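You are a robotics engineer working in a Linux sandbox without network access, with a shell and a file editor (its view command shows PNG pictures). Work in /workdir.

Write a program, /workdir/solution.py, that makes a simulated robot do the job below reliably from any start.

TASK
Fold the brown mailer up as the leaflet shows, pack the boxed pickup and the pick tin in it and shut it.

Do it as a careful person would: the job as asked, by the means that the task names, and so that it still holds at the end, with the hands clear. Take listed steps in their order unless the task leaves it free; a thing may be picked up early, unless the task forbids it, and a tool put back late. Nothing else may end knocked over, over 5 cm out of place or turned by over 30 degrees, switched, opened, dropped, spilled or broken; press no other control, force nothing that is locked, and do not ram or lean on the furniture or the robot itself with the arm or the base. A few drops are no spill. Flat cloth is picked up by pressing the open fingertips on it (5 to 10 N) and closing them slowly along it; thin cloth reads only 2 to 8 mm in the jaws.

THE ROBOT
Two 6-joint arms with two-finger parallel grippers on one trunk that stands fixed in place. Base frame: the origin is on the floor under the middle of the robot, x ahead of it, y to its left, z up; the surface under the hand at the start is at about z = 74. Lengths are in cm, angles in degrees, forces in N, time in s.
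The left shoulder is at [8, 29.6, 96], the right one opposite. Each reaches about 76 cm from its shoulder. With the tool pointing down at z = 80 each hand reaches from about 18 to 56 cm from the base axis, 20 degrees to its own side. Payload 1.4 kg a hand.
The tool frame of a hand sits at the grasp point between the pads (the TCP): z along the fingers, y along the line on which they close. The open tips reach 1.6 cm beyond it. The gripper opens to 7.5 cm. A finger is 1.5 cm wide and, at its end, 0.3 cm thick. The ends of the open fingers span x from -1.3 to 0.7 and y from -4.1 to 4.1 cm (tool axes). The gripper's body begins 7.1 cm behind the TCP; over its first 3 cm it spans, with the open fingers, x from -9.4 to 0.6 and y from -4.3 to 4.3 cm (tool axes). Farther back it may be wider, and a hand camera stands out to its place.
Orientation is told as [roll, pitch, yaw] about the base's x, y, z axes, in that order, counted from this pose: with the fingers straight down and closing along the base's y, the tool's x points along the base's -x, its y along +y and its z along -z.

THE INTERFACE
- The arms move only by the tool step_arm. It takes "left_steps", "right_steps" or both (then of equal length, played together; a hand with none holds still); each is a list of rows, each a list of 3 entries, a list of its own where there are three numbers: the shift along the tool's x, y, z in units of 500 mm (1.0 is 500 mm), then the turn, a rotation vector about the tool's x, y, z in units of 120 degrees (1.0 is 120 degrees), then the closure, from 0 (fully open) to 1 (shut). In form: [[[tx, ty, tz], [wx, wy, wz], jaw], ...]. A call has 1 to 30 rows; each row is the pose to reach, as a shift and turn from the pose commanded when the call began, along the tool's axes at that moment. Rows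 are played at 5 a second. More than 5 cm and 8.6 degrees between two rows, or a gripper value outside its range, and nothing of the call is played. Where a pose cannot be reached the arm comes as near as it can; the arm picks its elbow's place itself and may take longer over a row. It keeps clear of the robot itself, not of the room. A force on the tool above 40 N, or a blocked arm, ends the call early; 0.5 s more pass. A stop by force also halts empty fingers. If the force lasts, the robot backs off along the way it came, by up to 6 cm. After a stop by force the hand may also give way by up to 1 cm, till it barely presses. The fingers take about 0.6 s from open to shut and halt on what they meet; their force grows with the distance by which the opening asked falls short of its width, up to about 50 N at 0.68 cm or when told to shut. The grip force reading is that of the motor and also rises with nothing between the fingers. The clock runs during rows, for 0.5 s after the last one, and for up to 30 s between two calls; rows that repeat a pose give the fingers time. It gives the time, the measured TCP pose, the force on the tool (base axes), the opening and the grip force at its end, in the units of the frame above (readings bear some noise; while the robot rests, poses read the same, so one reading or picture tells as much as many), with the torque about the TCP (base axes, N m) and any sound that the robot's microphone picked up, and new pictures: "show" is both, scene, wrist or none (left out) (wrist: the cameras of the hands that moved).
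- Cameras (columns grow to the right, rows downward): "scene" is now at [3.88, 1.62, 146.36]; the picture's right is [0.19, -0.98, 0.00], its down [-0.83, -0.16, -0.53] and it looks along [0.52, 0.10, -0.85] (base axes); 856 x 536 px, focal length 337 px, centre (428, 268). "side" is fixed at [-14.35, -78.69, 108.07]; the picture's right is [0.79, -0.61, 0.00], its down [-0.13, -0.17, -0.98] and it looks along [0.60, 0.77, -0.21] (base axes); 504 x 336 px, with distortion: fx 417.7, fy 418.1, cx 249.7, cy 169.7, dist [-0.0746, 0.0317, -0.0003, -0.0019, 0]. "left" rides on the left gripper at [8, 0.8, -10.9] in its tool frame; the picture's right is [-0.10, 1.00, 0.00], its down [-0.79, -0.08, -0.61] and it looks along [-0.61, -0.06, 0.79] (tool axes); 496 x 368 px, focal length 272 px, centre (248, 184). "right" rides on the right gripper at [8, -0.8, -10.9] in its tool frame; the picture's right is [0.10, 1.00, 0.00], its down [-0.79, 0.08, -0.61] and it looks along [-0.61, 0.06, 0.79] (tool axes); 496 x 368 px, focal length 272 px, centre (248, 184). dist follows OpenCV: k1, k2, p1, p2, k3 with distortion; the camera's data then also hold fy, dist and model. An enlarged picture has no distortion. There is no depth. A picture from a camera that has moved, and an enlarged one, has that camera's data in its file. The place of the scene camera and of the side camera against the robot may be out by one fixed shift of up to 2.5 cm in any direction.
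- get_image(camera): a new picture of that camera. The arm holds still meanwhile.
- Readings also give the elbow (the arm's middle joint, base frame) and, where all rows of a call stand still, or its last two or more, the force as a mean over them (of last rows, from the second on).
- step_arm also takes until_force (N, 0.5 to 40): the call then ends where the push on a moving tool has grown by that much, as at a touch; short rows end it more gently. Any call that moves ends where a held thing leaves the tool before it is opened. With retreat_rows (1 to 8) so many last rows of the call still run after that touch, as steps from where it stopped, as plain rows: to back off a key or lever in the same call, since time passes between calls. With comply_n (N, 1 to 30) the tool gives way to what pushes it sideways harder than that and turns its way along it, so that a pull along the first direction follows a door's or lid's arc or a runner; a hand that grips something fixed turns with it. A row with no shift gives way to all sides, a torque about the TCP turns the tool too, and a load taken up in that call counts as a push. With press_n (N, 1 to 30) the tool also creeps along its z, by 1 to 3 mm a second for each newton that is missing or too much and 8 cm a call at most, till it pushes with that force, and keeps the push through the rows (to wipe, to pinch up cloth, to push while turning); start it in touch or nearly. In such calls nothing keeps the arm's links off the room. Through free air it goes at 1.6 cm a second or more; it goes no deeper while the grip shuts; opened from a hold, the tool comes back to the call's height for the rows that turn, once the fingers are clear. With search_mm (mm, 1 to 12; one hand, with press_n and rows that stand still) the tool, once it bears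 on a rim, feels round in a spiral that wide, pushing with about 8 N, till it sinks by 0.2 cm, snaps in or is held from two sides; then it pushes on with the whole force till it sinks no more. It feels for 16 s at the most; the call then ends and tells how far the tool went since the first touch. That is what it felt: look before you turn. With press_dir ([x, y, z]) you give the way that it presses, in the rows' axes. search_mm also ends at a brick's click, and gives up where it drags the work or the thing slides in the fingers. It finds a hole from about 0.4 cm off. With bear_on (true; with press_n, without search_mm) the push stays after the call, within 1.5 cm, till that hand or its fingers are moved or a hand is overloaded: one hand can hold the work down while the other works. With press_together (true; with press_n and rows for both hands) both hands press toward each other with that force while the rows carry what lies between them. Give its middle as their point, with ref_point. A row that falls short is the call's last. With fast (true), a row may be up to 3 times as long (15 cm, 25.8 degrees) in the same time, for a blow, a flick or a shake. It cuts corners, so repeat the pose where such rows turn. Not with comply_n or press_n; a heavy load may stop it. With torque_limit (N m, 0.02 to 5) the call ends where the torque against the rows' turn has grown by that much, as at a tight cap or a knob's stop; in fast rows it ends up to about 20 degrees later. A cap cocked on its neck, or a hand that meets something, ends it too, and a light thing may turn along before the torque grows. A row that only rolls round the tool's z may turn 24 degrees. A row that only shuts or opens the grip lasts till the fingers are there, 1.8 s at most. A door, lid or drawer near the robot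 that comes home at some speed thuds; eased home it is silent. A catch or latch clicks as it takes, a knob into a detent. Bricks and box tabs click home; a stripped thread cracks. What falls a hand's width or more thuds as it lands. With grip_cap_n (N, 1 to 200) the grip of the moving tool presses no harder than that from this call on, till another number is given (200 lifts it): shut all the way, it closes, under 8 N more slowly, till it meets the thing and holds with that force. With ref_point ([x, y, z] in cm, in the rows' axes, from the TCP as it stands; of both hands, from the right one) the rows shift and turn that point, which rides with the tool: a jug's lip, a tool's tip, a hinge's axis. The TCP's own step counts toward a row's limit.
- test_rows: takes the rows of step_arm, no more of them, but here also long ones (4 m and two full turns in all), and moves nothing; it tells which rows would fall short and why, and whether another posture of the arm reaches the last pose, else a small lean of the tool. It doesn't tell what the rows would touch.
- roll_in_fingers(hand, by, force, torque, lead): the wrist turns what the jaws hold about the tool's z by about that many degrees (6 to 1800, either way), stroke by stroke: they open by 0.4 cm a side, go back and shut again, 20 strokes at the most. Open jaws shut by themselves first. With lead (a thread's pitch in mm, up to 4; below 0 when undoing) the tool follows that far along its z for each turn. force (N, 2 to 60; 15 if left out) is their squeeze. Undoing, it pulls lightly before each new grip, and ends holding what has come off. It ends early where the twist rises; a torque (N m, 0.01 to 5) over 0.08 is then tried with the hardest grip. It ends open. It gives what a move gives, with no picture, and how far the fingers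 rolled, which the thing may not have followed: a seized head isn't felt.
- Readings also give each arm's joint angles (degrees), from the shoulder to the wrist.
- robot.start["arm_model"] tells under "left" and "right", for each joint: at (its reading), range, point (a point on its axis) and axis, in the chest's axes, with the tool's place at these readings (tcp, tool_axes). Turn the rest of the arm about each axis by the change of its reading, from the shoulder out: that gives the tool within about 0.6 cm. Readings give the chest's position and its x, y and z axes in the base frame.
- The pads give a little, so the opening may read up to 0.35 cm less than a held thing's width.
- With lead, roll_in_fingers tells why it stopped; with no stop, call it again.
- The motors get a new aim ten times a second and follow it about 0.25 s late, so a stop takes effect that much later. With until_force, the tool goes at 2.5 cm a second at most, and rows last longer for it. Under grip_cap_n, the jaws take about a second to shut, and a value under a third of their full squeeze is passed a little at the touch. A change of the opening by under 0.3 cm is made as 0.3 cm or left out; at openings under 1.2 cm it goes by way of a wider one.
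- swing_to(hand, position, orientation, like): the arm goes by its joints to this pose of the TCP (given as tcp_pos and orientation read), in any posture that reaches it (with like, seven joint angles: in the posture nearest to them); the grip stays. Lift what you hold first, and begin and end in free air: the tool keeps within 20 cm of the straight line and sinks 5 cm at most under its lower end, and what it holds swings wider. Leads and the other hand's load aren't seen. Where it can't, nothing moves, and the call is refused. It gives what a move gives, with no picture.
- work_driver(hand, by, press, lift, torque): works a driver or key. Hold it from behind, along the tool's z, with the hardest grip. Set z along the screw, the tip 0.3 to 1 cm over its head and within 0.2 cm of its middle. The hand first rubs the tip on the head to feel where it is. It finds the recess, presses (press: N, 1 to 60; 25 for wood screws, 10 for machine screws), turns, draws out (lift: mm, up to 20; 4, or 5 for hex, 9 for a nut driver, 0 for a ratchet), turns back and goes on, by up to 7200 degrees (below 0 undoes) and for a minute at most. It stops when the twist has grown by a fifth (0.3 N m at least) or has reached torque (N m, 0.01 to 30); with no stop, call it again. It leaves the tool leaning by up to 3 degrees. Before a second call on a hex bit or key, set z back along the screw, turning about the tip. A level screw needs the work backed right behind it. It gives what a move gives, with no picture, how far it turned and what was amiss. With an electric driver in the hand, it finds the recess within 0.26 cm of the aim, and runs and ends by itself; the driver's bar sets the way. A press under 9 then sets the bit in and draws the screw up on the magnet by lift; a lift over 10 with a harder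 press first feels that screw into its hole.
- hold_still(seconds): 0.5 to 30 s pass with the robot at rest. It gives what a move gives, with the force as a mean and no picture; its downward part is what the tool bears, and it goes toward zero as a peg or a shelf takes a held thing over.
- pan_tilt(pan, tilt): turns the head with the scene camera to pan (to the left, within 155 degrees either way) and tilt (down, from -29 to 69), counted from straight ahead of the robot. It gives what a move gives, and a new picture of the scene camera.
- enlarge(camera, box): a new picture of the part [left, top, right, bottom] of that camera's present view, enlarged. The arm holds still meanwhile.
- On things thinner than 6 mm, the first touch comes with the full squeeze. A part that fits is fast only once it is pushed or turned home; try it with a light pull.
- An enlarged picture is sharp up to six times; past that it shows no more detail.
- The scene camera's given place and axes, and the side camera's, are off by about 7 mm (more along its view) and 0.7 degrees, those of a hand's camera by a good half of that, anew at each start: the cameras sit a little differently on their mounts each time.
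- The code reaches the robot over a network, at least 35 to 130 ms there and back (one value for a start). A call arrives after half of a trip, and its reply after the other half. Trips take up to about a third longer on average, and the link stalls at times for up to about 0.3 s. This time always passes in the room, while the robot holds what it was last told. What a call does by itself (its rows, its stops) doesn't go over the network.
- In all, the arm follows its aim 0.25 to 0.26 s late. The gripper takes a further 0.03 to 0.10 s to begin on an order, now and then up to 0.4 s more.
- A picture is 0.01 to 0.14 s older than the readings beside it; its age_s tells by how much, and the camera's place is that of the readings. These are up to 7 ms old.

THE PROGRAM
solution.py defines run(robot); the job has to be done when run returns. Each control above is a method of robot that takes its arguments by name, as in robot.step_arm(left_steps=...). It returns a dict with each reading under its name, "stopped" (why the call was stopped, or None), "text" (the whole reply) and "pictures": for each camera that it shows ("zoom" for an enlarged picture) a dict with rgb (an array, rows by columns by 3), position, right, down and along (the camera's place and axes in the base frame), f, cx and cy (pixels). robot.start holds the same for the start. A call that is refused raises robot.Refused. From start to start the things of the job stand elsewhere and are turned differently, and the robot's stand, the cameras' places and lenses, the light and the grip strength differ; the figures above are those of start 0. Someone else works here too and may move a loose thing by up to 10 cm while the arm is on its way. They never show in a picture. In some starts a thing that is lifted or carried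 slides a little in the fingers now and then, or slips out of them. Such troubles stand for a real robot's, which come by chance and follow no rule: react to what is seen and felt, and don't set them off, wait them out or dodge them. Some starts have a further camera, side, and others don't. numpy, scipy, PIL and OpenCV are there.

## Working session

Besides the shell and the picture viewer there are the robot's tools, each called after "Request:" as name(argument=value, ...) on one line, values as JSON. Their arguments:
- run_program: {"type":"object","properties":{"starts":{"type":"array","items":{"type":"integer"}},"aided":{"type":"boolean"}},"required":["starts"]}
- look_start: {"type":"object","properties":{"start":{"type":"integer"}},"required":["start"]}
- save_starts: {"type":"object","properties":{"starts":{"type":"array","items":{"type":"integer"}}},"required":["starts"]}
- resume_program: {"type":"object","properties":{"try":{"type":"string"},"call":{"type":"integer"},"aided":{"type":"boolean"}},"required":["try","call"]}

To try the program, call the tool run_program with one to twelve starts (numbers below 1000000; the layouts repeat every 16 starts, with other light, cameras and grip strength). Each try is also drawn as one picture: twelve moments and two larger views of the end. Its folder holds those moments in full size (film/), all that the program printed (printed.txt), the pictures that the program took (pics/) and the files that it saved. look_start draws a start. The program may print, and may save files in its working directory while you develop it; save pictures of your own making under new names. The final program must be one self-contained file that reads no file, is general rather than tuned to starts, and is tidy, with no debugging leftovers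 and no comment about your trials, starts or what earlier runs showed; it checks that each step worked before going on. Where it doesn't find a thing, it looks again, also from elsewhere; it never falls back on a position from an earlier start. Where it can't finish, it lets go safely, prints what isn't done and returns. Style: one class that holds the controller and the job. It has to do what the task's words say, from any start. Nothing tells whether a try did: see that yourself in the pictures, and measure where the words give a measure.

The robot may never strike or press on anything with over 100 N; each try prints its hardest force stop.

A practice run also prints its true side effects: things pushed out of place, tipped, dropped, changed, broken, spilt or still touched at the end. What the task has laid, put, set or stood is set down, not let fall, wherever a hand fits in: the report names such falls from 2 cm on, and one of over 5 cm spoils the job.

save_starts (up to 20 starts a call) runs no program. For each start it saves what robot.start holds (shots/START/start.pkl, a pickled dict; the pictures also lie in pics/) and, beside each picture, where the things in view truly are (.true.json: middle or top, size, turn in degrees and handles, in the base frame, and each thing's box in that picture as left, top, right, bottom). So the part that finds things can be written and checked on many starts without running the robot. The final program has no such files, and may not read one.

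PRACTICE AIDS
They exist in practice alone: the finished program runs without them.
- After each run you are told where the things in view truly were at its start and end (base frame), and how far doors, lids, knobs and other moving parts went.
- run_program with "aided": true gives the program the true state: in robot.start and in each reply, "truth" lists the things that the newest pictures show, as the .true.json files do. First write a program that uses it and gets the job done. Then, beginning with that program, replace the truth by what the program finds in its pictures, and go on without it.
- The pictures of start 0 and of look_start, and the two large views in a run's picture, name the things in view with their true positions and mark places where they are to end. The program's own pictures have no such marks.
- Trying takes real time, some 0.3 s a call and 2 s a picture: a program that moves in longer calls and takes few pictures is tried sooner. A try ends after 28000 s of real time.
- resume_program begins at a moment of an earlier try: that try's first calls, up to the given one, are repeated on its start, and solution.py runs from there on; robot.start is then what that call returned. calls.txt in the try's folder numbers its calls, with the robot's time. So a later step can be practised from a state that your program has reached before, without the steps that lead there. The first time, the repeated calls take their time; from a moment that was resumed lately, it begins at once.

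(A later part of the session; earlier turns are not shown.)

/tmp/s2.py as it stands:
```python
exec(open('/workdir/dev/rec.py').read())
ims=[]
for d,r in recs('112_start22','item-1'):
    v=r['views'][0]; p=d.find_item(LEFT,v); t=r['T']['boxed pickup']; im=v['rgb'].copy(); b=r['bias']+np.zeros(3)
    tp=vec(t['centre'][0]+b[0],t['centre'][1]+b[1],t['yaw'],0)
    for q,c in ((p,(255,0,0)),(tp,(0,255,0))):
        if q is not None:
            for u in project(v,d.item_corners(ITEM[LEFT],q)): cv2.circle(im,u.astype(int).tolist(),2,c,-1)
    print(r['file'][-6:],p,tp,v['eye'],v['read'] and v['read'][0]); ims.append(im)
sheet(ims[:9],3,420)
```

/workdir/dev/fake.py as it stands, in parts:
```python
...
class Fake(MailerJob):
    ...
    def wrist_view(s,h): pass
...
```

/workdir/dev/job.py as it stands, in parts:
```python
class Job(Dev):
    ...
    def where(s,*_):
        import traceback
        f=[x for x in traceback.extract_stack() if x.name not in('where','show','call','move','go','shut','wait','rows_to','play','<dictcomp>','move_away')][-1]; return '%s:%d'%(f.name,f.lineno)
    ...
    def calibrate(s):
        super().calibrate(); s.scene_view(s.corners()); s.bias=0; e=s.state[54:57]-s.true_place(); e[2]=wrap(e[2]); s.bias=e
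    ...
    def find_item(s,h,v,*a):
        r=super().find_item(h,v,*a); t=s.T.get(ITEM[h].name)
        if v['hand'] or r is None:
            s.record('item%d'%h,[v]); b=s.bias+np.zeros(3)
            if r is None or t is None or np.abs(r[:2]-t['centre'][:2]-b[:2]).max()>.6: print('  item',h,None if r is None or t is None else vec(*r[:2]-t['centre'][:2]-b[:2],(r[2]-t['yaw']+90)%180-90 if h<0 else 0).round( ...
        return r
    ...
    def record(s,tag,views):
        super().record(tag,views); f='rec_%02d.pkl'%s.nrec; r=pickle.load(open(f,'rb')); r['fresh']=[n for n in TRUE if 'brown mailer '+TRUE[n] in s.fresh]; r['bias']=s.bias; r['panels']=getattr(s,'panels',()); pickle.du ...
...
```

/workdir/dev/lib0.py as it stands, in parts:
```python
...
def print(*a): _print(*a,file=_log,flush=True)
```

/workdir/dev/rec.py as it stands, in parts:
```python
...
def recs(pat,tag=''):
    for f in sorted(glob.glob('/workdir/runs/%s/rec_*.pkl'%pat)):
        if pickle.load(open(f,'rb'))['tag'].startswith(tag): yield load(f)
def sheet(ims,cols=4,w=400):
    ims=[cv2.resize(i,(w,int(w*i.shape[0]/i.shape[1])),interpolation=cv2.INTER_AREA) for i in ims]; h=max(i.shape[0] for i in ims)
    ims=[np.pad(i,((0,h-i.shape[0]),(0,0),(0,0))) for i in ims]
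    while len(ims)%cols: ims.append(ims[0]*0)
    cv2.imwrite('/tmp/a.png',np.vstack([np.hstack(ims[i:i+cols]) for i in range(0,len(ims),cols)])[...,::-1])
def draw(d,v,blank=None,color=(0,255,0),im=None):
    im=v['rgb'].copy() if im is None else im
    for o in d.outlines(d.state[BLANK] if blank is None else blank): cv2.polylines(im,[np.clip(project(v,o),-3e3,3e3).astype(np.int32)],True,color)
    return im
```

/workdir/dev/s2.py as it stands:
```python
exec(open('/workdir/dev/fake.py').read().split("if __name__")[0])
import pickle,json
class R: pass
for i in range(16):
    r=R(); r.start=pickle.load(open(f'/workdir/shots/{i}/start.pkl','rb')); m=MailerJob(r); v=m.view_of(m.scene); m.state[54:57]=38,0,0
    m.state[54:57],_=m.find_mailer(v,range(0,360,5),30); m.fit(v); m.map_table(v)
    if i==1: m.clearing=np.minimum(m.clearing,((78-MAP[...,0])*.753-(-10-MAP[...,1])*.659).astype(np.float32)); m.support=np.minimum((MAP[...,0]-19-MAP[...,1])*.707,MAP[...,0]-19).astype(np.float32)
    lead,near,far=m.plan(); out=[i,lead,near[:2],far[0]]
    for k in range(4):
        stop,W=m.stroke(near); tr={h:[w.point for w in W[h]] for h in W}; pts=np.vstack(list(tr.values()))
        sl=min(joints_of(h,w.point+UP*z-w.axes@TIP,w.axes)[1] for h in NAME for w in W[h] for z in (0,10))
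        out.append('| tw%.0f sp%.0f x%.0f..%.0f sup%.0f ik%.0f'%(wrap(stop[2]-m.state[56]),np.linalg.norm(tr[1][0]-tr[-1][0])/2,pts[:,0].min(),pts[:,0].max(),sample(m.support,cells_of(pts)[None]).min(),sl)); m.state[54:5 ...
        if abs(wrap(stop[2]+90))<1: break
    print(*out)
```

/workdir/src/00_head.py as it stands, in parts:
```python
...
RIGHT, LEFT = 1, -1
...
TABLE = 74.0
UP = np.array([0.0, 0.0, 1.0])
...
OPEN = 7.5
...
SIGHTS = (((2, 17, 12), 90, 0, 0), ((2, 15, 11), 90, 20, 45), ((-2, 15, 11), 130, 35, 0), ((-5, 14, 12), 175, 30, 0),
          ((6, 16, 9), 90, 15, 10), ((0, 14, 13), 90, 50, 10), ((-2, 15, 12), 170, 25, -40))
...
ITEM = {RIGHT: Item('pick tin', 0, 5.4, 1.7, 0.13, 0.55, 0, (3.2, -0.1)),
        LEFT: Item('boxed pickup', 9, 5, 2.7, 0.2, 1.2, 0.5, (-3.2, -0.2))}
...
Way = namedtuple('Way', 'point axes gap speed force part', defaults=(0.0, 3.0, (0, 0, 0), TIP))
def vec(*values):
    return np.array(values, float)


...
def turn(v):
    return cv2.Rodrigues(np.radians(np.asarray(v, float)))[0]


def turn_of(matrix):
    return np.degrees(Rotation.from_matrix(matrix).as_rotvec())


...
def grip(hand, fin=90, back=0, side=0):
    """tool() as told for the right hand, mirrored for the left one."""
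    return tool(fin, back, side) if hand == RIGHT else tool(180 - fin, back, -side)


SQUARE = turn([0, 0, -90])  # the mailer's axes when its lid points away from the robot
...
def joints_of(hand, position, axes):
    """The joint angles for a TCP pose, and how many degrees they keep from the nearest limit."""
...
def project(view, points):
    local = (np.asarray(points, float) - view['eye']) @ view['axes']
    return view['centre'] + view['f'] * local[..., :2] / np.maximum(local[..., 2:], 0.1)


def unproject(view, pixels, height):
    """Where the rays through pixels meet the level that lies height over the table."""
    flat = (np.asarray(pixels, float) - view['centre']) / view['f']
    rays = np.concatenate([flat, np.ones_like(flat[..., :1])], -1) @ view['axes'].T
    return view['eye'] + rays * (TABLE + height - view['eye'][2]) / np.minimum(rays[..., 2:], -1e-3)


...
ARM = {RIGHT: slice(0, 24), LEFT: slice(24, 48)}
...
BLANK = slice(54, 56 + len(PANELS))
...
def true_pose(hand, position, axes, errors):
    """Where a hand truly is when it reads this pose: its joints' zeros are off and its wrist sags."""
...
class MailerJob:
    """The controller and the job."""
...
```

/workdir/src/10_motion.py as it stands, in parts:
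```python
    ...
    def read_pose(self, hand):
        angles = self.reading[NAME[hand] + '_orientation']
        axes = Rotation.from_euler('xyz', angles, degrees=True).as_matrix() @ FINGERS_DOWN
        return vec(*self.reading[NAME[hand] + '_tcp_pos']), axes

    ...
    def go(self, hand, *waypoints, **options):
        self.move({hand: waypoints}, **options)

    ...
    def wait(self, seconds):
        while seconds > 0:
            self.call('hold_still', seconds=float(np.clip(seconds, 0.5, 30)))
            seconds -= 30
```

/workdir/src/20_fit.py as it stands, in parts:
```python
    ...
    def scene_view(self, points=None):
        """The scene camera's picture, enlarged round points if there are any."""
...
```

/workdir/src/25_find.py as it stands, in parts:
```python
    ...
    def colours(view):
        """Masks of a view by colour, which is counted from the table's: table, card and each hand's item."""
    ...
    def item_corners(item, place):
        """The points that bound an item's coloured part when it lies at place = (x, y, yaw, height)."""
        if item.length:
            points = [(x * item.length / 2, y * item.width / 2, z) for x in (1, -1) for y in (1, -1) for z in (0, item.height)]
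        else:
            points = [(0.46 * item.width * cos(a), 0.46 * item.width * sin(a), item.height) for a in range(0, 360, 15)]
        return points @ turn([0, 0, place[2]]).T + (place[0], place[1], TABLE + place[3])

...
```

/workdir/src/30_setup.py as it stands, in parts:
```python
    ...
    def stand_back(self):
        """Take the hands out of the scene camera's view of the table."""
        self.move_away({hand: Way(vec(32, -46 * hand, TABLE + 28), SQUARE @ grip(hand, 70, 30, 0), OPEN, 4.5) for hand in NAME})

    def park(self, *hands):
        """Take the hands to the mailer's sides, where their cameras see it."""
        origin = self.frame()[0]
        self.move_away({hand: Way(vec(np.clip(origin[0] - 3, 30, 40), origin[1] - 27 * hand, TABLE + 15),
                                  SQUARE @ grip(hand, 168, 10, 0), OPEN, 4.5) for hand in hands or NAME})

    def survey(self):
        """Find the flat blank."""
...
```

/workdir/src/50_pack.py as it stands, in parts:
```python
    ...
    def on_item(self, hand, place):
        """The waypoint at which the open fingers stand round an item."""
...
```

```bash
cd /workdir; cut -c1-220 runs/112_start22/log.txt | head -80; cat dev/job.py dev/full.py dev/tail.py; python3 /tmp/s2.py
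```

```text
edge 22.0
plan 1 1:32.5,0 2:39.5,0
  item 1 [-0.6  0.5  0. ]
  item -1 [-2.6  0.8 -0.9]
  item -1 [-1.7  0.5 -0.5]
  upset the grip missed w 7.49 2.76
  item -1 [-2.5  0.9 -0.8]
  item -1 [-2.9  0.8 -0.8]
  STOP 69 pick_up:1380 stopped in row 5 (left hand): the force on the tool passed its limit a
  upset stopped in row 5 (left hand): the force on the tool passed its limit at 40 N (the readings are from after the stop); the commanded pose is now the measured one w 7.49 7.5
  item -1 [-2.7  0.8 -0.7]
  item -1 None
  item -1 [ 2.1 -0.8 -0.7]
  item -1 [-0.7  0.2 -0.7]
  item -1 [ 2.1 -0.8 -0.7]
  upset the grip missed w 7.49 0.0
NOT DONE the boxed pickup is in the way

class Job(Dev):
    strict=0; inject=True; stage=''; last={}; bias=0; give_up=3
    def call(s, control, **k):
        r=MailerJob.call(s,control,**k); s.calls+=1; s.take(r)
        if r.get('stopped') and ('held thing' not in r['stopped'] or s.carrying): print('  STOP',s.calls,s.where(),r['stopped'][:70])
        h=re.findall('heard:(.*)',r['text'])
        if h: print('  heard',s.calls,s.where(),h[0][:40])
        if 'out of reach' in r['text'] and control=='step_arm': print('  SHORT',s.calls,s.where(),'|'.join(l[:12]+l[l.find('('):][:100] for l in r['text'].split('\n') if 'short' in l))
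        return r
    watch=(); watching=()
    def move(s,paths,**k):
        try: super().move(paths,**k)
        finally:
            w=s.where(2)
            if s.watch and w.split(':')[0] in s.watching: s.show(list(paths)[0])
    split=0
    def go(s,h,*w,**k):
        n=s.split if s.split and s.where().split(':')[0] in s.watching else len(w)
        for i in range(0,len(w),n): s.move({h:w[i:i+n]},**k)
    def show(s,h):
                w=s.where(); s.fresh=set(); s.scene_view(s.frame()[0]+vec([-12,-22,0],[22,22,0],[0,0,16])); a=s.true_angles(); m=s.T['brown mailer']; F=s.frame()[1]
                o=s.true_place()-s.state[54:57]
                print('  ',s.calls,w[:4]+w[w.find(':'):],'RL'[h<0],s.tip(h)[0].round(1),'F',(vec(*s.reading[NAME[h]+'_wrist_force'])@F).round(),*(['H',(vec(*s.reading[NAME[-h]+'_wrist_force'])@F).round()] if getattr(s,'both',0) else ['w',s.width(h)]),' '.join(('%s=%.1f' if n in('front','back') else '%s=%.0f')%(short(n),a[n]) for n in [n if n in a else (n,s.side) for n in s.watch]),
                      'off %.1f %.1f %.0f'%(*(vec(*o[:2],0)@F)[:2],wrap(o[2])) if max(abs(o[0]),abs(o[1]),abs(wrap(o[2]))/4)>.25 else '','tilt %.0f'%m['tilt'] if m['tilt']>1.5 else '')
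                s.ckpt('c%d'%s.calls,0)
    def wait(s,t):
        super().wait(t)
        if s.watch and s.where().split(':')[0] in s.watching: s.show(s.side)
    def where(s,*_):
        import traceback
        f=[x for x in traceback.extract_stack() if x.name not in('where','show','call','move','go','shut','wait','rows_to','play','<dictcomp>','move_away')][-1]; return '%s:%d'%(f.name,f.lineno)
    def err(s):
        if 'brown mailer' not in s.T: return ''
        e=s.state[54:57]-s.true_place(); e[2]=wrap(e[2]); return 'err %.1f %.1f %.1f'%tuple(e)
    def map_table(s,v):
        super().map_table(v); s.record('survey',[v]); print('edge %.1f'%MAP[:,150,0][s.support[:,150]>0].min(),end=' ',) if 0 else print('edge %.1f'%MAP[:,150,0][s.support[:,150]>0].min())
    def calibrate(s):
        super().calibrate(); s.scene_view(s.corners()); s.bias=0; e=s.state[54:57]-s.true_place(); e[2]=wrap(e[2]); s.bias=e
    def choose_lead(s):
        s.lead=super().choose_lead(); P=['%g,%g'%tuple(s.place_for(x[-1],x[-2])[:2]) for x in s.stages()]; print('plan',s.lead,*['%d:%s'%(i+1,p) for i,p in enumerate(P) if not i or p!=P[i-1]]); return s.lead
    def find_item(s,h,v,*a):
        r=super().find_item(h,v,*a); t=s.T.get(ITEM[h].name)
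        if v['hand'] or r is None:
            s.record('item%d'%h,[v]); b=s.bias+np.zeros(3)
            if r is None or t is None or np.abs(r[:2]-t['centre'][:2]-b[:2]).max()>.6: print('  item',h,None if r is None or t is None else vec(*r[:2]-t['centre'][:2]-b[:2],(r[2]-t['yaw']+90)%180-90 if h<0 else 0).round(1))
        return r
    sliding=None
    def stroke(s,g):
        r=super().stroke(g); s.sliding=r[0]; return r
    def find_mailer(s,*a):
        r=super().find_mailer(*a); s.dbg3=r[1]; return r
    def fit(s,*a):
        r=super().fit(*a); s.shares=(getattr(s,'shares',[])+[r])[-3:]
        if s.where_fn()=='slide_blank':
            m=s.sliding-s.state[54:57]; m[2]=wrap(m[2]); t=s.sliding-s.true_place(); t[2]=wrap(t[2]); bad=np.abs((t-m)*(1,1,.3)).max()>.7
            s.dbg2.append('%s%s F%.0f,%.0f'%(m.round(1),'/%s! %.2f'%(t.round(1),s.dbg3) if bad else '',*[s.reading[NAME[h]+'_wrist_force'][2] for h in NAME]))
        return r
    def where_fn(s):
        import sys; return sys._getframe(2).f_code.co_name
    def hold_down(s,h,*a,**k):
        r=super().hold_down(h,*a,**k); F=np.linalg.norm(s.reading[NAME[h]+'_wrist_force'])
        if F>30 or F<8: print('  hold',s.calls,s.stage,'%.0f'%F)
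        return r
    def slide_blank(s,*a):
        s.dbg2=[]; super().slide_blank(*a); print('  miss',*s.dbg2[:2],'..%d'%len(s.dbg2) if len(s.dbg2)>2 else '')
    def slip_under(s,h,*a):
        super().slip_under(h,*a); F=s.force(h)
        if F>9: print('  under',s.calls,'F%.0f'%F,s.tip(h)[0].round(1))
    def withdraw(s):
        import sys; print('  upset',sys.exc_info()[1],'w',s.width(1),s.width(-1)); super().withdraw()
    def set_down(s,h,w):
        wd=s.width(h); super().set_down(h,w)
    def glance(s):
        try: super().glance()
        except Upset: print('  MOVED',s.calls,s.where(),s.err()); raise
        if s.stage=='slide_blank': s.dbg2.append('F%.0f,%.0f'%tuple(s.reading[NAME[h]+'_wrist_force'][2] for h in NAME))
        e=s.state[54:57]-s.true_place()
        if s.T['brown mailer']['tilt']<2 and (np.abs(e[:2]).max()>.45 or abs(wrap(e[2]))>1.5): print('  glance',s.calls,s.err())
    def mailer_view(s):
        s.lastview=super().mailer_view(); return s.lastview
    def raised(s,h,p,a):
        s.fresh=set(); r=super().raised(h,p,a); print('  pried',short(p),'%.0f/%.0f'%(r,s.true_angles()[p])); return r
    def refresh(s,panels=TRUE):
        for n in panels:
            if 'brown mailer '+TRUE[n] not in s.fresh and n not in('front','back'): s.scene_view(s.outlines(s.state[BLANK])[INDEX[n]].mean(0)[None])
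    def record(s,tag,views):
        super().record(tag,views); f='rec_%02d.pkl'%s.nrec; r=pickle.load(open(f,'rb')); r['fresh']=[n for n in TRUE if 'brown mailer '+TRUE[n] in s.fresh]; r['bias']=s.bias; r['panels']=getattr(s,'panels',()); pickle.dump(r,open(f,'wb'))
    def find_angles(s,views,panels):
        s.refresh(panels); s.panels=set(panels); s.record(('look ' if len(views)>2 else 'raised ')+s.stage,views); super().find_angles(views,panels)
    def look(s):
        s.fresh=set(); super().look(); A=s.true_angles(); m=s.T['brown mailer']; e=s.err(); out=[]
        for n,a in A.items():
            b=s.angle(n); fresh='brown mailer '+TRUE[n] in s.fresh; off=fresh and abs(a-b)>(12 if 'ear' in n[0] else 3.5)
            if off and abs(a-s.last.get((n,'t'),999))>3 or abs(b-s.last.get(n,0))>3.5: out.append('%s=%.0f%s'%(short(n),b,'/%.0f!'%a if off else '')); s.last={**s.last,n:b,(n,'t'):a}
        if s.stage[:3]!='set': print('%s %d'%(s.stage,s.calls),'(%.1f %.1f %.0f)'%(*m['centre'][:2],m['yaw']),e if max(abs(float(x))*w for x,w in zip(e.split()[1:],(1,1,.3)))>.35 else '','' if s.shares[0]>.4 and min(s.shares)>0 else 'fit %s'%vec(*s.shares).round(1),'TILT' if m['tilt']>3 else '',*out)
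    def achieve(s,trouble,done,step,a,place=None,tries=4):
        def named(x): s.side=a; s.stage=step.__name__+('RL'[a<0] if isinstance(a,int) else ''); step(x)
        super().achieve(trouble,done,named,a,place,tries=tries if tries>4 else min(tries,s.give_up))
    def ckpt(s,tag,txt=1):
        pickle.dump({k:v for k,v in s.__dict__.items() if k not in('robot','lastview')},open('ck_%s.pkl'%tag,'wb')); txt and _print('CALL',s.calls,file=open('ck_%s.txt'%tag,'w'))
def work(d,first=0,last=99):
    try:
        if not first: d.prepare()
        for i,stage in enumerate(d.stages(),1):
            if first<=i<=last: d.ckpt(str(i)); d.achieve(*stage)
        last>90 and print('END',d.calls,[d.T[i.name]['centre'] for i in ITEM.values()])
    except (Unfinished,Upset) as t:
        print('NOT DONE',t); raise Abort
def run(robot): work(Job(robot))

_run=run
def run(robot):
    try: _run(robot)
    except Abort: pass
04.pkl [56.5 23.  72.1 -2.3] [  59.1   22.2 -107.     0. ] [51.2  4.7 88.5] [56.8 17.7 84.1]
05.pkl [57.4 22.7 72.5 -1.7] [  59.1   22.2 -107.     0. ] [50.   6.1 87.6] [55.1 19.  82.4]
07.pkl [60.  24.6 75.2 -2.4] [  62.5   23.8 -104.     0. ] [54.7  6.  87.9] [60.4 19.1 83.9]
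08.pkl [59.6 24.6 75.2 -2.9] [  62.5   23.8 -104.     0. ] [53.3  7.5 86.8] [58.3 20.6 82. ]
10.pkl [60.  24.7 75.3 -2.5] [  62.7   23.9 -104.     0. ] [54.4  5.8 87.8] [60.1 18.9 83.6]
11.pkl None [  62.7   23.9 -104.     0. ] [53.1  7.4 86.5] [58.  20.5 81.7]
12.pkl [64.8 23.  75.3  0.8] [  62.7   23.9 -104.     0. ] [57.3  6.2 88.9] [60.2 19.8 83.1]
13.pkl [62.  24.1 75.3 -1.3] [  62.7   23.9 -104.     0. ] [55.2  4.5 85.2] [62.  17.5 83.2]
14.pkl [64.8 23.1 75.3  1.2] [  62.7   23.9 -104.     0. ] [54.5  6.9 87.2] [60.2 19.8 83. ]
```

```bash
cd /workdir; sed -n 45,75p runs/112_start22/calls.txt | cut -c1-200; ls runs/112_start22/pics | tail -20; cat > /tmp/s3.py <<'E'
exec(open('/workdir/dev/rec.py').read())
for d,r in recs('112_start22','item-1'):
    v=r['views'][0]; p=d.find_item(LEFT,v); t=r['T']['boxed pickup']; b=r['bias']+np.zeros(3)
    q,sl=joints_of(LEFT,*v['read']); tp,ta=true_pose(LEFT,*v['read'],d.state[ARM[LEFT]])
    print(r['file'][-6:],'q',q,'sl %.0f'%sl,'corr',tp-v['read'][0],turn_of(ta@v['read'][1].T), None if p is None else p[:2]-t['centre'][:2]-b[:2],None if p is None else p[3].round(1))
print(d.state[ARM[LEFT]]); print(np.sqrt(np.diag(d.doubt))[ARM[LEFT]])
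E
python3 /tmp/s3.py
```

```text
45 53.6 s step_arm
46 53.8 s get_image
47 55.0 s step_arm
48 55.2 s get_image
49 58.0 s step_arm
50 58.2 s get_image
51 59.4 s step_arm
52 59.5 s get_image
53 61.5 s step_arm
54 67.5 s step_arm
55 69.8 s step_arm
56 72.7 s step_arm
57 77.6 s step_arm
58 77.7 s enlarge
59 78.0 s get_image
60 78.2 s get_image
61 82.6 s step_arm
62 82.8 s get_image
63 84.0 s step_arm
64 84.2 s get_image
65 86.9 s step_arm
66 87.1 s get_image
67 88.4 s step_arm
68 88.6 s get_image
69 90.3 s step_arm
70 92.6 s step_arm
71 94.9 s step_arm
72 99.9 s step_arm
73 100.0 s enlarge
74 100.3 s get_image
75 100.5 s get_image
092_scene.json
092_scene.png
094_left.json
094_left.png
096_left.json
096_left.png
099_left.json
099_left.png
101_left.json
101_left.png
103_left.json
103_left.png
111_zoom.json
111_zoom.png
112_right.json
112_right.png
113_left.json
113_left.png
115_scene.json
115_scene.png
04.pkl q [-20.9  68.3  86.4 180.6 -37.2 -95. ] sl 6 corr [ 0.  -1.4  0.5] [-3.2 -4.5 -0.2] [-2.6  0.8] -2.3
05.pkl q [-19.4  69.8  88.3 185.5 -34.6 -92.4] sl 5 corr [ 0.1 -1.4  0.3] [-3.1 -4.7 -0.1] [-1.7  0.5] -1.7
07.pkl q [-18.8  68.8  87.3 173.1 -39.2 -95.4] sl 6 corr [ 0.  -1.3  0.7] [-2.9 -4.6 -0.5] [-2.5  0.9] -2.4
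08.pkl q [-17.3  71.1  88.3 179.3 -36.9 -93.3] sl 5 corr [ 0.1 -1.3  0.5] [-2.9 -4.7 -0.3] [-2.9  0.8] -2.9
10.pkl q [-18.9  70.1  86.4 174.  -38.9 -95. ] sl 4 corr [ 0.  -1.3  0.7] [-2.9 -4.6 -0.5] [-2.7  0.8] -2.5
11.pkl q [-17.4  72.   88.  180.3 -36.7 -93.9] sl 4 corr [ 0.1 -1.3  0.5] [-2.9 -4.7 -0.3] None None
12.pkl q [ -17.7   62.9   94.8  174.2  -36.5 -113.7] sl 4 corr [ 0.  -1.3  0.8] [-2.8 -4.6 -0.5] [ 2.1 -0.8] 0.8
13.pkl q [-22.7  74.2  87.9 169.1 -50.7 -88.1] sl 2 corr [-0.2 -1.3  0.7] [-3.2 -4.3 -0.6] [-0.7  0.2] -1.3
14.pkl q [-17.9  68.5  89.3 173.4 -38.6 -93.8] sl 9 corr [ 0.  -1.3  0.7] [-2.9 -4.6 -0.5] [ 2.1 -0.8] 1.2
[-0.2  0.1  0.7 -5.9  1.6  0.2  0.1 -0.   0.1 -0.  -0.1 -0.1 -1.7 -0.1  0.6  0.4 -0.5  0.2 -0.2  0.5 -0.  -0.3 -0.2 -0. ]
[0.5 0.7 0.7 0.6 0.3 0.3 0.3 0.3 0.3 0.3 0.3 0.1 0.4 0.4 0.4 0.3 0.4 0.4 0.  0.1 0.  0.2 0.2 0.2]
```

```bash
cd /workdir; sed -n 36,45p runs/112_start22/calls.txt; cat dev/r.py; ls runs/112_start22/*.pkl | head -3; cat > /tmp/s4.py <<'E'
exec(open('/workdir/dev/rec.py').read())
ims=[]
for d,r in recs('112_start22','item-1'):
    if r['file'][-6:-4] not in('05','08','10','14'): continue
    v=r['views'][0]; p=d.find_item(LEFT,v); im=v['rgb'].copy()
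    for u in project(v,d.item_corners(ITEM[LEFT],p)): cv2.circle(im,u.astype(int).tolist(),2,(255,0,0),-1)
    for x in range(40,81,10):
        cv2.polylines(im,[np.clip(project(v,np.array([(x,y,TABLE) for y in range(12,76,2)])),-3e3,3e3).astype(np.int32)],False,(0,255,0))
    im=draw(d,v,color=(0,0,255),im=im)
    ims.append(im)
sheet(ims,2,496)
E
python3 /tmp/s4.py
```

```text
36 39.9 s step_arm
37 41.6 s step_arm
38 43.5 s step_arm
39 47.2 s step_arm
40 47.3 s enlarge
41 47.6 s get_image
42 47.8 s get_image
43 52.1 s step_arm
44 52.2 s get_image
45 53.6 s step_arm
def run(robot):
    d=Job(robot); d.restore('109_start1','c434'); d.side=hand=1
    flap=vec(16.3 * hand, 1.9, 0), vec(hand, 0, 0), lambda side: grip(hand, 90, 15, side)
    def st(*a):
        d.go(hand,d.by_flap(flap,*a)); print(a,end=' ') if 0 else None; d.hand(hand,str(a[:3]))
    for h in (0,.2,.4,.6,.8): st(8.2,h,40,.5)
    for r,l in ((7.6,42),(7,45),(6.4,48),(5.8,50),(5.4,50)): st(r,.6,l,.7)
    d.peek('end')
runs/112_start22/rec_01.pkl
runs/112_start22/rec_02.pkl
runs/112_start22/rec_03.pkl
```

View /tmp/a.png

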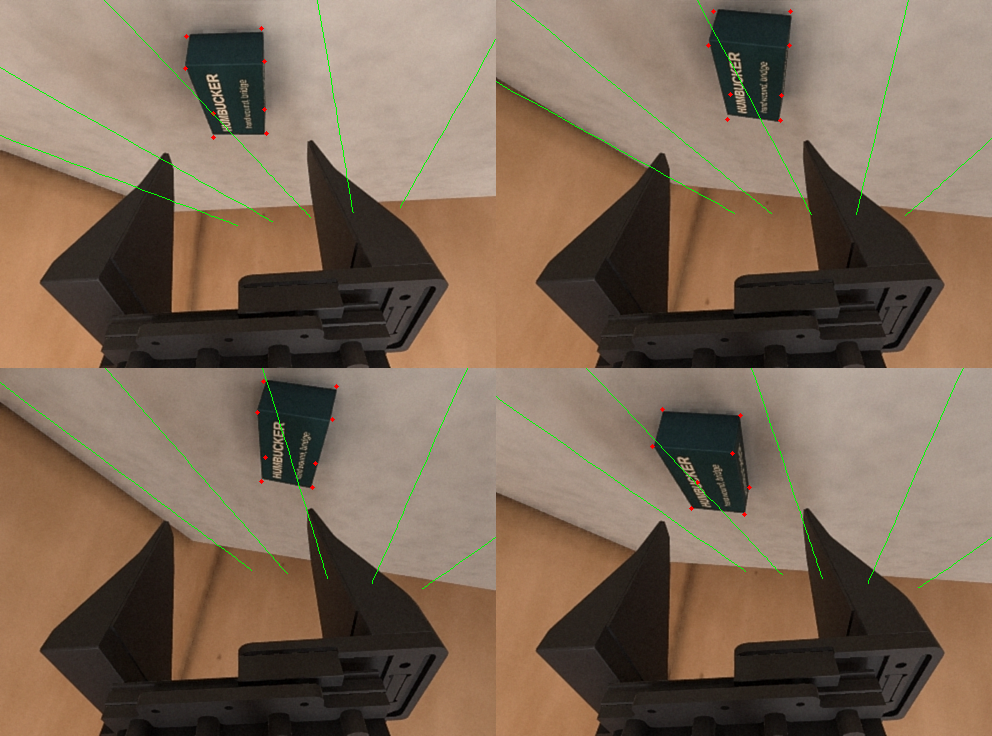

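```bash
cd /workdir; cat > /tmp/s3.py <<'E'
exec(open('/workdir/dev/rec.py').read())
for d,r in recs('112_start22','item-1'):
    v=r['views'][0]; pos,ax=v['read']; eye,cam=v['told']
    print(r['file'][-6:],(eye-pos)@ax,(ax.T@cam).ravel().round(2)*100, v['eye'], v['axes'].ravel()*100)
E
python3 /tmp/s3.py; cat runs/112_start22/pics/103_left.json | head -c 900
```

```text
04.pkl [  8.2   1.  -10.7] [-10. -79. -61.  99.  -9.  -6.  -1. -61.  79.] [51.2  4.7 88.5] [-93.    5.   36.4  36.3  28.3  88.8  -5.9  95.8 -28.2]
05.pkl [  8.    0.9 -11. ] [-10. -79. -61. 100.  -8.  -6.  -0. -61.  79.] [50.   6.1 87.6] [-92.7  15.4  34.2  37.4  28.9  88.2   3.7  94.5 -32.5]
07.pkl [  8.3   1.1 -10.7] [-11. -79. -61.  99.  -9.  -6.  -1. -61.  79.] [54.7  6.  87.9] [-92.8  -9.4  36.1  32.   29.5  90.  -19.1  95.1 -24.4]
08.pkl [  8.    0.8 -11. ] [-10. -79. -61. 100.  -8.  -6.  -0. -61.  79.] [53.3  7.5 86.8] [-94.2   2.3  33.4  32.6  29.2  89.9  -7.7  95.6 -28.3]
10.pkl [  8.2   1.  -10.9] [-10. -79. -61.  99.  -8.  -6.  -1. -61.  79.] [54.4  5.8 87.8] [-92.8  -7.8  36.3  32.7  29.4  89.8 -17.7  95.3 -24.8]
11.pkl [  8.    0.9 -11. ] [-10. -79. -61. 100.  -8.  -6.  -0. -61.  79.] [53.1  7.4 86.5] [-94.5   3.6  32.5  32.1  29.3  90.1  -6.3  95.6 -28.8]
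12.pkl [  8.    0.7 -11.1] [ -9. -79. -61. 100.  -7.  -6.   0. -61.  79.] [57.3  6.2 88.9] [-93.2 -32.3  16.2   3.   37.8  92.5 -36.   86.8 -34.2]
13.pkl [  7.7   0.4 -11.3] [ -8. -79. -61. 100.  -6.  -6.   1. -61.  79.] [55.2  4.5 85.2] [-86.9 -15.9  46.9  45.6  11.6  88.3 -19.5  98.   -2.8]
14.pkl [  8.1   1.2 -10.8] [-11. -79. -61.  99. -10.  -5.  -2. -61.  79.] [54.5  6.9 87.2] [-93.1  -6.4  36.   32.8  29.   89.9 -16.2  95.5 -24.9]
{"position": [55.23, 7.67, 86.29], "right": [-0.9411, 0.3299, -0.074], "down": [0.0094, 0.2444, 0.9697], "along": [0.3379, 0.9119, -0.2331], "f": 271.6, "cx": 248.0, "cy": 184.0, "age_s": 0.02}
```

```bash
cd /workdir; cat > /tmp/s5.py <<'E'
exec(open('/workdir/dev/rec.py').read())
import os
for d,r in recs('112_start22','item-1'):
    v=r['views'][0]; c=d.colours(v); m=cv2.morphologyEx(c['table'].astype(np.uint8),cv2.MORPH_OPEN,np.ones((3,3)))
    def edge(u):
        col=np.where(m[:260,u])[0]; return (u,col.max()) if len(col) else (u,0)
    P=[edge(u) for u in (3,40,80,200,280,420,490)]
    print(r['file'][-6:],*[unproject(v,p,0)[:2].round() for p in P])
E
python3 /tmp/s5.py; grep -h age_s runs/112_start22/pics/*left.json | sed 's/.*age_s"://' | tr '\n' ' '
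```

```text
04.pkl [82. 17.] [82. 20.] [83. 25.] [81. 51.] [65. 56.] [39. 65.] [27. 69.]
05.pkl [83. 21.] [83. 24.] [84. 30.] [79. 53.] [63. 58.] [37. 67.] [25. 72.]
07.pkl [83. 16.] [83. 19.] [84. 24.] [83. 51.] [68. 55.] [43. 63.] [31. 66.]
08.pkl [79. 18.] [79. 21.] [80. 26.] [77. 48.] [64. 55.] [40. 66.] [26. 73.]
10.pkl [83. 16.] [83. 19.] [83. 23.] [83. 51.] [68. 55.] [43. 63.] [31. 67.]
11.pkl [76. 17.] [76. 20.] [76. 24.] [75. 45.] [63. 52.] [39. 67.] [24. 77.]
12.pkl [101.  34.] [101.  41.] [101.  52.] [77. 64.] [57. 65.] [38. 46.] [31. 43.]
13.pkl [85. 13.] [86. 16.] [86. 20.] [88. 42.] [77. 56.] [52. 65.] [40. 69.]
14.pkl [106.  30.] [106.  35.] [106.  43.] [92. 68.] [70. 67.] [43. 64.] [33. 63.]
 0.02}  0.036}  0.013}  0.026}  0.043}  0.019}  0.016}  0.025}  0.034}  0.03}  0.027}  0.019}  0.038}  0.042}  0.018}  0.044}  0.034}  0.017}  0.043}  0.02}  0.019} 
```

```bash
cd /workdir; cat > dev/r.py <<'E'
def run(robot):
    d=Job(robot); d.survey(); d.calibrate(); d.stand_back(); d.scene_view(); h=LEFT
    t=d.T['boxed pickup']; b=d.bias; tp=vec(t['centre'][0]+b[0],t['centre'][1]+b[1],t['yaw'],0); print('true',tp,d.state[ARM[h]][:6])
    def see(tag):
        v=d.wrist_view(h); p=MailerJob.find_item(d,h,v); t=d.T['boxed pickup']; d.record('x',[v])
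        print(tag,vec(*d.reading['left_joint angles']).round(),None if p is None else vec(*(p[:2]-t['centre'][:2]-b[:2]),p[3]).round(1),t['centre'][:2],'F',vec(*d.reading['left_wrist_force']).round(),d.reading['left_ft_torque'])
    way=d.on_item(h,tp)
    def to(swing,dist,pitch=0,sp=4.5):
        axes=turn(swing*UP)@turn([0,pitch,0])@way.axes; d.go(h,Way(way.point+UP-dist*axes[:,2],axes,OPEN,sp))
    to(0,8); see('first'); d.wait(1.5); see('wait')
    for sw in (25,0,-25,0):
        to(sw,8); see('sw%d'%sw); d.wait(1.5); see('wait')
    for p in (-10,-20,-10,0):
        to(0,8,p); d.wait(1); see('p%d'%p)
    to(0,4); d.wait(1); see('d4')
E
dev/mk r
```

```text
(no output)
```

Request:
run_program(starts=[22], aided=true)

```text
start 22: the program ran to its end; ended at 64 s after 62 calls; force stops 0; side effects: none; picture: runs/113_start22/film.png
truly, at the start (base frame, cm): brown mailer middle [34.3, -7.1, 74.1], turned -124.0 degrees; boxed pickup middle [59.0, 22.6, 75.3], turned -107.0 degrees; brown mailer inside top [34.6, -7.3, 74.3], turned -124.0 degrees; pick tin middle [31.5, -38.5, 74.8], turned -53.0 degrees; brown mailer right lid wing middle [43.1, -26.2, 74.1], turned to 0.0 degrees (shut 90.0, open 0.0); brown mailer right back ear middle [35.2, -21.7, 74.1], turned to 0.0 degrees (shut 90.0, open 0.0); brown mailer right wall top middle [25.0, -20.8, 74.1], turned to 0.0 degrees (shut 90.0, open 0.0); brown mailer right outer wall middle [27.1, -17.7, 74.1], turned to -0.0 degrees (shut 90.0, open 0.0); brown mailer right inner wall middle [22.9, -23.9, 74.1], turned to 0.0 degrees (shut 90.0, open 0.0); brown mailer lid middle [49.2, -17.3, 74.1], turned to -0.0 degrees (shut 90.0, open 0.0); brown mailer back wall middle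 [41.8, -12.3, 74.1], turned to -0.0 degrees (shut 90.0, open 0.0); brown mailer tuck flap middle [56.3, -22.1, 74.1], turned to -0.0 degrees (shut 90.0, open 0.0); brown mailer right front ear middle [20.4, -11.6, 74.1], turned to -0.0 degrees (shut 90.0, open 0.0); brown mailer left lid wing middle [55.3, -8.4, 74.1], turned to 0.0 degrees (shut 90.0, open 0.0); brown mailer left back ear middle [48.2, -2.6, 74.1], turned to 0.0 degrees (shut 90.0, open 0.0); brown mailer front wall middle [26.8, -2.0, 74.1], turned to 0.0 degrees (shut 90.0, open 0.0)
truly, at the end (base frame, cm): brown mailer middle [34.3, -7.1, 74.1], turned -124.0 degrees; boxed pickup middle [59.0, 22.6, 75.3], turned -107.0 degrees; brown mailer inside top [34.6, -7.3, 74.3], turned -124.0 degrees; pick tin middle [31.5, -38.5, 74.8], turned -53.0 degrees; brown mailer left inner wall middle [45.7, 9.7, 74.1], turned to 0.0 degrees (shut 90.0, open 0.0); brown mailer left wall top middle [43.6, 6.6, 74.1], turned to 0.0 degrees (shut 90.0, open 0.0); brown mailer left outer wall middle [41.5, 3.5, 74.1], turned to -0.0 degrees (shut 90.0, open 0.0); brown mailer left back ear middle [48.2, -2.6, 74.1], turned to 0.0 degrees (shut 90.0, open 0.0); brown mailer left front ear middle [33.4, 7.4, 74.1], turned to -0.0 degrees (shut 90.0, open 0.0); brown mailer left lid wing middle [55.3, -8.4, 74.1], turned to 0.0 degrees (shut 90.0, open 0.0); brown mailer back wall middle [41.8, -12.3, 74.1], turned to -0.0 degrees (shut 90.0, open 0.0); brown mailer right lid wing middle [43.1, -26.2, 74.1], turned to 0.0 degrees (shut 90.0, open 0.0); brown mailer right inner wall middle [22.9, -23.9, 74.1], turned to 0.0 degrees (shut 90.0, open 0.0); brown mailer front wall middle [26.8, -2.0, 74.1], turned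 to 0.0 degrees (shut 90.0, open 0.0); brown mailer right back ear middle [35.2, -21.7, 74.1], turned to 0.0 degrees (shut 90.0, open 0.0); brown mailer lid middle [49.2, -17.3, 74.1], turned to -0.0 degrees (shut 90.0, open 0.0)
truly, parts that move: brown mailer right lid wing turns from 90 (shut) to 0 (open) degrees: 0 at the start, 0 to 0 on the way, 0 at the end; brown mailer right back ear turns from 90 (shut) to 0 (open) degrees: 0 at the start, 0 to 0 on the way, 0 at the end; brown mailer right wall top turns from 90 (shut) to 0 (open) degrees: 0 at the start, 0 to 0 on the way, 0 at the end; brown mailer right outer wall turns from 90 (shut) to 0 (open) degrees: -0 at the start, -0 to -0 on the way, -0 at the end; brown mailer right inner wall turns from 90 (shut) to 0 (open) degrees: 0 at the start, 0 to 0 on the way, 0 at the end; brown mailer lid turns from 90 (shut) to 0 (open) degrees: -0 at the start, -0 to -0 on the way, -0 at the end; brown mailer back wall turns from 90 (shut) to 0 (open) degrees: -0 at the start, -0 to -0 on the way, -0 at the end; brown mailer tuck flap turns from 90 (shut) to 0 (open) degrees: -0 at the start, -0 to -0 on the way, -0 at the end
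```

```bash
cd /workdir; cat runs/113_start22/log.txt
```

```text
true [  59.1    22.14 -107.      0.  ] [-0.12 -0.33  1.   -5.92  1.65  0.23]
first [ 20.  71.   0.  26.  83. 127.  94.] [-2.9  0.9 -2.3] [59.0, 22.6] F [-3.  1.  0.] [-0.05, 0.04, -0.03]
wait [ 20.  71.   0.  26.  83. 127.  94.] [-2.   0.6 -2.1] [59.0, 22.6] F [ 5. -2. -0.] [0.03, 0.04, 0.0]
sw25 [ 20.  62.   0.  44.  69. 127. 115.] [ 3.6 -1.4  2.4] [59.0, 22.6] F [-7.  3.  0.] [-0.02, 0.01, -0.02]
wait [ 20.  61.   0.  45.  69. 127. 115.] [ 0.6 -0.4  0.4] [59.0, 22.6] F [-6.  2.  1.] [-0.04, -0.01, -0.01]
sw0 [ 20.  69.   0.  31.  81. 127.  94.] [-1.6  0.5 -1.8] [59.0, 22.6] F [ 2. -1. -1.] [0.04, 0.0, 0.02]
wait [ 20.  69.   0.  31.  80. 127.  94.] [ 1.4 -0.5  0.5] [59.0, 22.6] F [ 3. -2. -0.] [0.05, -0.01, -0.06]
sw-25 [ 18.  55.   0.  58.  57. 122.  63.] None [59.0, 22.6] F [-6.  4. -0.] [-0.02, -0.05, 0.01]
wait [ 18.  55.   0.  57.  58. 122.  63.] [ 0.5 -0.2  0.3] [59.0, 22.6] F [-5.  2. -1.] [0.01, -0.04, 0.04]
sw0 [ 20.  69.   0.  31.  81. 127.  94.] [-2.1  0.5 -1.9] [59.0, 22.6] F [ 7. -3. -2.] [0.03, 0.06, -0.07]
wait [ 20.  68.   0.  32.  80. 127.  94.] [ 1.4 -0.7  0.6] [59.0, 22.6] F [ 7. -4.  0.] [0.01, 0.07, -0.01]
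p-10 [ 21.  60.   0.  49.  69. 127.  94.] [ 0.5 -0.4  0.3] [59.0, 22.6] F [-6.  4.  0.] [-0.06, 0.0, -0.03]
p-20 [ 22.  48.   0.  76.  46. 131.  96.] [ 0.2 -0.3  0.3] [59.0, 22.6] F [ 1. -0. -1.] [-0.02, 0.02, 0.01]
p-10 [ 21.  60.   0.  50.  69. 128.  95.] [ 0.5 -0.2  0.3] [59.0, 22.6] F [ 3. -2.  1.] [0.03, 0.04, 0.02]
p0 [ 20.  69.   0.  32.  80. 127.  94.] [ 1.4 -0.4  0.5] [59.0, 22.6] F [ 6. -3.  0.] [0.05, -0.01, -0.01]
d4 [ 18.  71.   0.  34.  75. 126.  92.] [ 1.2 -0.6  0.5] [59.0, 22.6] F [-5.  2.  0.] [0.04, -0.03, 0.05]
```

```bash
cd /workdir; cat > dev/r.py <<'E'
def run(robot):
    d=Job(robot); h=LEFT; d.survey()
    def wob(tag,n=6,pic=0):
        out=[]; last=d.read_pose(h); im=None
        for i in range(n):
            d.wait(.5); p=d.read_pose(h); s='%.2f/%.2f'%(np.linalg.norm(p[0]-last[0]),np.linalg.norm(turn_of(p[1]@last[1].T))); last=p
            if pic:
                v=d.wrist_view(h); g=v['logs'][:150,:,1].copy()
                if im is not None: s+='[%.1f%%]'%(100*(np.abs(g-im)>.15).mean())
                im=g
            out.append(s)
        print(tag,*out)
    middle = vec(*np.clip(d.state[BLANK][:2], (34, -7), (40, 7)), TABLE)
    for (ahead, aside, height), *o in SIGHTS:
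        d.go(h,Way(middle + (ahead, -aside * h, height), SQUARE @ grip(h, *o), OPEN, 4.5)); wob('sight',4,1)
    d.park(); wob('park',4,1); d.stand_back()
    way=d.on_item(h,vec(59.1,22.1,-107,0))
    def to(swing,dist,pitch=0,sp=4.5):
        axes=turn(swing*UP)@turn([0,pitch,0])@way.axes; d.go(h,Way(way.point+UP-dist*axes[:,2],axes,OPEN,sp))
    to(0,8); wob('first',10,1); to(25,8); wob('sw',8,1); d.stand_back(); to(0,8,-20); wob('p-20',5,1)
E
dev/mk r
```

```text
(no output)
```

Request:
run_program(starts=[22])

```text
start 22: the program ran to its end; ended at 110 s after 126 calls; force stops 0; side effects: none; picture: runs/114_start22/film.png
truly, at the start (base frame, cm): brown mailer middle [34.3, -7.1, 74.1], turned -124.0 degrees; boxed pickup middle [59.0, 22.6, 75.3], turned -107.0 degrees; brown mailer inside top [34.6, -7.3, 74.3], turned -124.0 degrees; pick tin middle [31.5, -38.5, 74.8], turned -53.0 degrees; brown mailer right lid wing middle [43.1, -26.2, 74.1], turned to 0.0 degrees (shut 90.0, open 0.0); brown mailer right back ear middle [35.2, -21.7, 74.1], turned to 0.0 degrees (shut 90.0, open 0.0); brown mailer right wall top middle [25.0, -20.8, 74.1], turned to 0.0 degrees (shut 90.0, open 0.0); brown mailer right outer wall middle [27.1, -17.7, 74.1], turned to -0.0 degrees (shut 90.0, open 0.0); brown mailer right inner wall middle [22.9, -23.9, 74.1], turned to 0.0 degrees (shut 90.0, open 0.0); brown mailer lid middle [49.2, -17.3, 74.1], turned to -0.0 degrees (shut 90.0, open 0.0); brown mailer back wall middle [41.8, -12.3, 74.1], turned to -0.0 degrees (shut 90.0, open 0.0); brown mailer tuck flap middle [56.3, -22.1, 74.1], turned to -0.0 degrees (shut 90.0, open 0.0); brown mailer right front ear middle [20.4,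 -11.6, 74.1], turned to -0.0 degrees (shut 90.0, open 0.0); brown mailer left lid wing middle [55.3, -8.4, 74.1], turned to 0.0 degrees (shut 90.0, open 0.0); brown mailer left back ear middle [48.2, -2.6, 74.1], turned to 0.0 degrees (shut 90.0, open 0.0); brown mailer front wall middle [26.8, -2.0, 74.1], turned to 0.0 degrees (shut 90.0, open 0.0)
truly, at the end (base frame, cm): brown mailer middle [34.3, -7.1, 74.1], turned -124.0 degrees; boxed pickup middle [59.0, 22.6, 75.3], turned -107.0 degrees; brown mailer inside top [34.6, -7.3, 74.3], turned -124.0 degrees; pick tin middle [31.5, -38.5, 74.8], turned -53.0 degrees; brown mailer left inner wall middle [45.7, 9.7, 74.1], turned to 0.0 degrees (shut 90.0, open 0.0); brown mailer left wall top middle [43.6, 6.6, 74.1], turned to 0.0 degrees (shut 90.0, open 0.0); brown mailer left outer wall middle [41.5, 3.5, 74.1], turned to -0.0 degrees (shut 90.0, open 0.0); brown mailer left back ear middle [48.2, -2.6, 74.1], turned to 0.0 degrees (shut 90.0, open 0.0); brown mailer left front ear middle [33.4, 7.4, 74.1], turned to -0.0 degrees (shut 90.0, open 0.0); brown mailer left lid wing middle [55.3, -8.4, 74.1], turned to 0.0 degrees (shut 90.0, open 0.0); brown mailer back wall middle [41.8, -12.3, 74.1], turned to -0.0 degrees (shut 90.0, open 0.0); brown mailer front wall middle [26.8, -2.0, 74.1], turned to 0.0 degrees (shut 90.0, open 0.0); brown mailer lid middle [49.2, -17.3, 74.1], turned to -0.0 degrees (shut 90.0, open 0.0); brown mailer right lid wing middle [43.1, -26.2, 74.1], turned to 0.0 degrees (shut 90.0, open 0.0); brown mailer right inner wall middle [22.9, -23.9, 74.1], turned to 0.0 degrees (shut 90.0, open 0.0); brown mailer right back ear middle [35.2, -21.7, 74.1], turned to 0.0 degrees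 (shut 90.0, open 0.0)
truly, parts that move: brown mailer right lid wing turns from 90 (shut) to 0 (open) degrees: 0 at the start, 0 to 0 on the way, 0 at the end; brown mailer right back ear turns from 90 (shut) to 0 (open) degrees: 0 at the start, 0 to 0 on the way, 0 at the end; brown mailer right wall top turns from 90 (shut) to 0 (open) degrees: 0 at the start, 0 to 0 on the way, 0 at the end; brown mailer right outer wall turns from 90 (shut) to 0 (open) degrees: -0 at the start, -0 to -0 on the way, -0 at the end; brown mailer right inner wall turns from 90 (shut) to 0 (open) degrees: 0 at the start, 0 to 0 on the way, 0 at the end; brown mailer lid turns from 90 (shut) to 0 (open) degrees: -0 at the start, -0 to -0 on the way, -0 at the end; brown mailer back wall turns from 90 (shut) to 0 (open) degrees: -0 at the start, -0 to -0 on the way, -0 at the end; brown mailer tuck flap turns from 90 (shut) to 0 (open) degrees: -0 at the start, -0 to -0 on the way, -0 at the end
```

```bash
cd /workdir; cat runs/114_start22/log.txt
```

```text
sight 0.02/0.10 0.01/0.00[0.0%] 0.01/0.00[0.0%] 0.00/0.00[0.0%]
sight 0.02/0.10 0.01/0.00[0.5%] 0.01/0.00[9.3%] 0.01/0.00[1.4%]
sight 0.11/0.20 0.00/0.00[0.1%] 0.00/0.00[0.1%] 0.01/0.00[0.0%]
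sight 0.02/0.00 0.01/0.00[1.8%] 0.01/0.00[2.0%] 0.01/0.00[1.3%]
sight 0.01/0.00 0.01/0.00[0.1%] 0.01/0.10[0.0%] 0.00/0.00[0.1%]
sight 0.02/0.10 0.00/0.10[0.0%] 0.01/0.00[0.0%] 0.00/0.00[2.4%]
sight 0.04/0.14 0.01/0.00[0.3%] 0.01/0.00[0.2%] 0.00/0.00[0.0%]
park 0.09/0.31 0.00/0.00[2.1%] 0.02/0.00[2.5%] 0.00/0.00[1.8%]
first 0.15/0.27 0.12/0.17[30.6%] 0.01/0.00[0.0%] 0.01/0.10[0.1%] 0.00/0.00[0.1%] 0.01/0.00[0.1%] 0.00/0.10[0.0%] 0.01/0.00[0.4%] 0.01/0.00[0.0%] 0.00/0.00[0.2%]
sw 0.26/0.61 0.01/0.00[0.2%] 0.00/0.00[0.0%] 0.01/0.00[1.0%] 0.01/0.00[0.1%] 0.01/0.00[0.0%] 0.01/0.00[0.0%] 0.00/0.00[0.0%]
p-20 0.05/0.32 0.01/0.00[0.0%] 0.00/0.10[0.0%] 0.00/0.00[0.0%] 0.01/0.00[0.1%]
```

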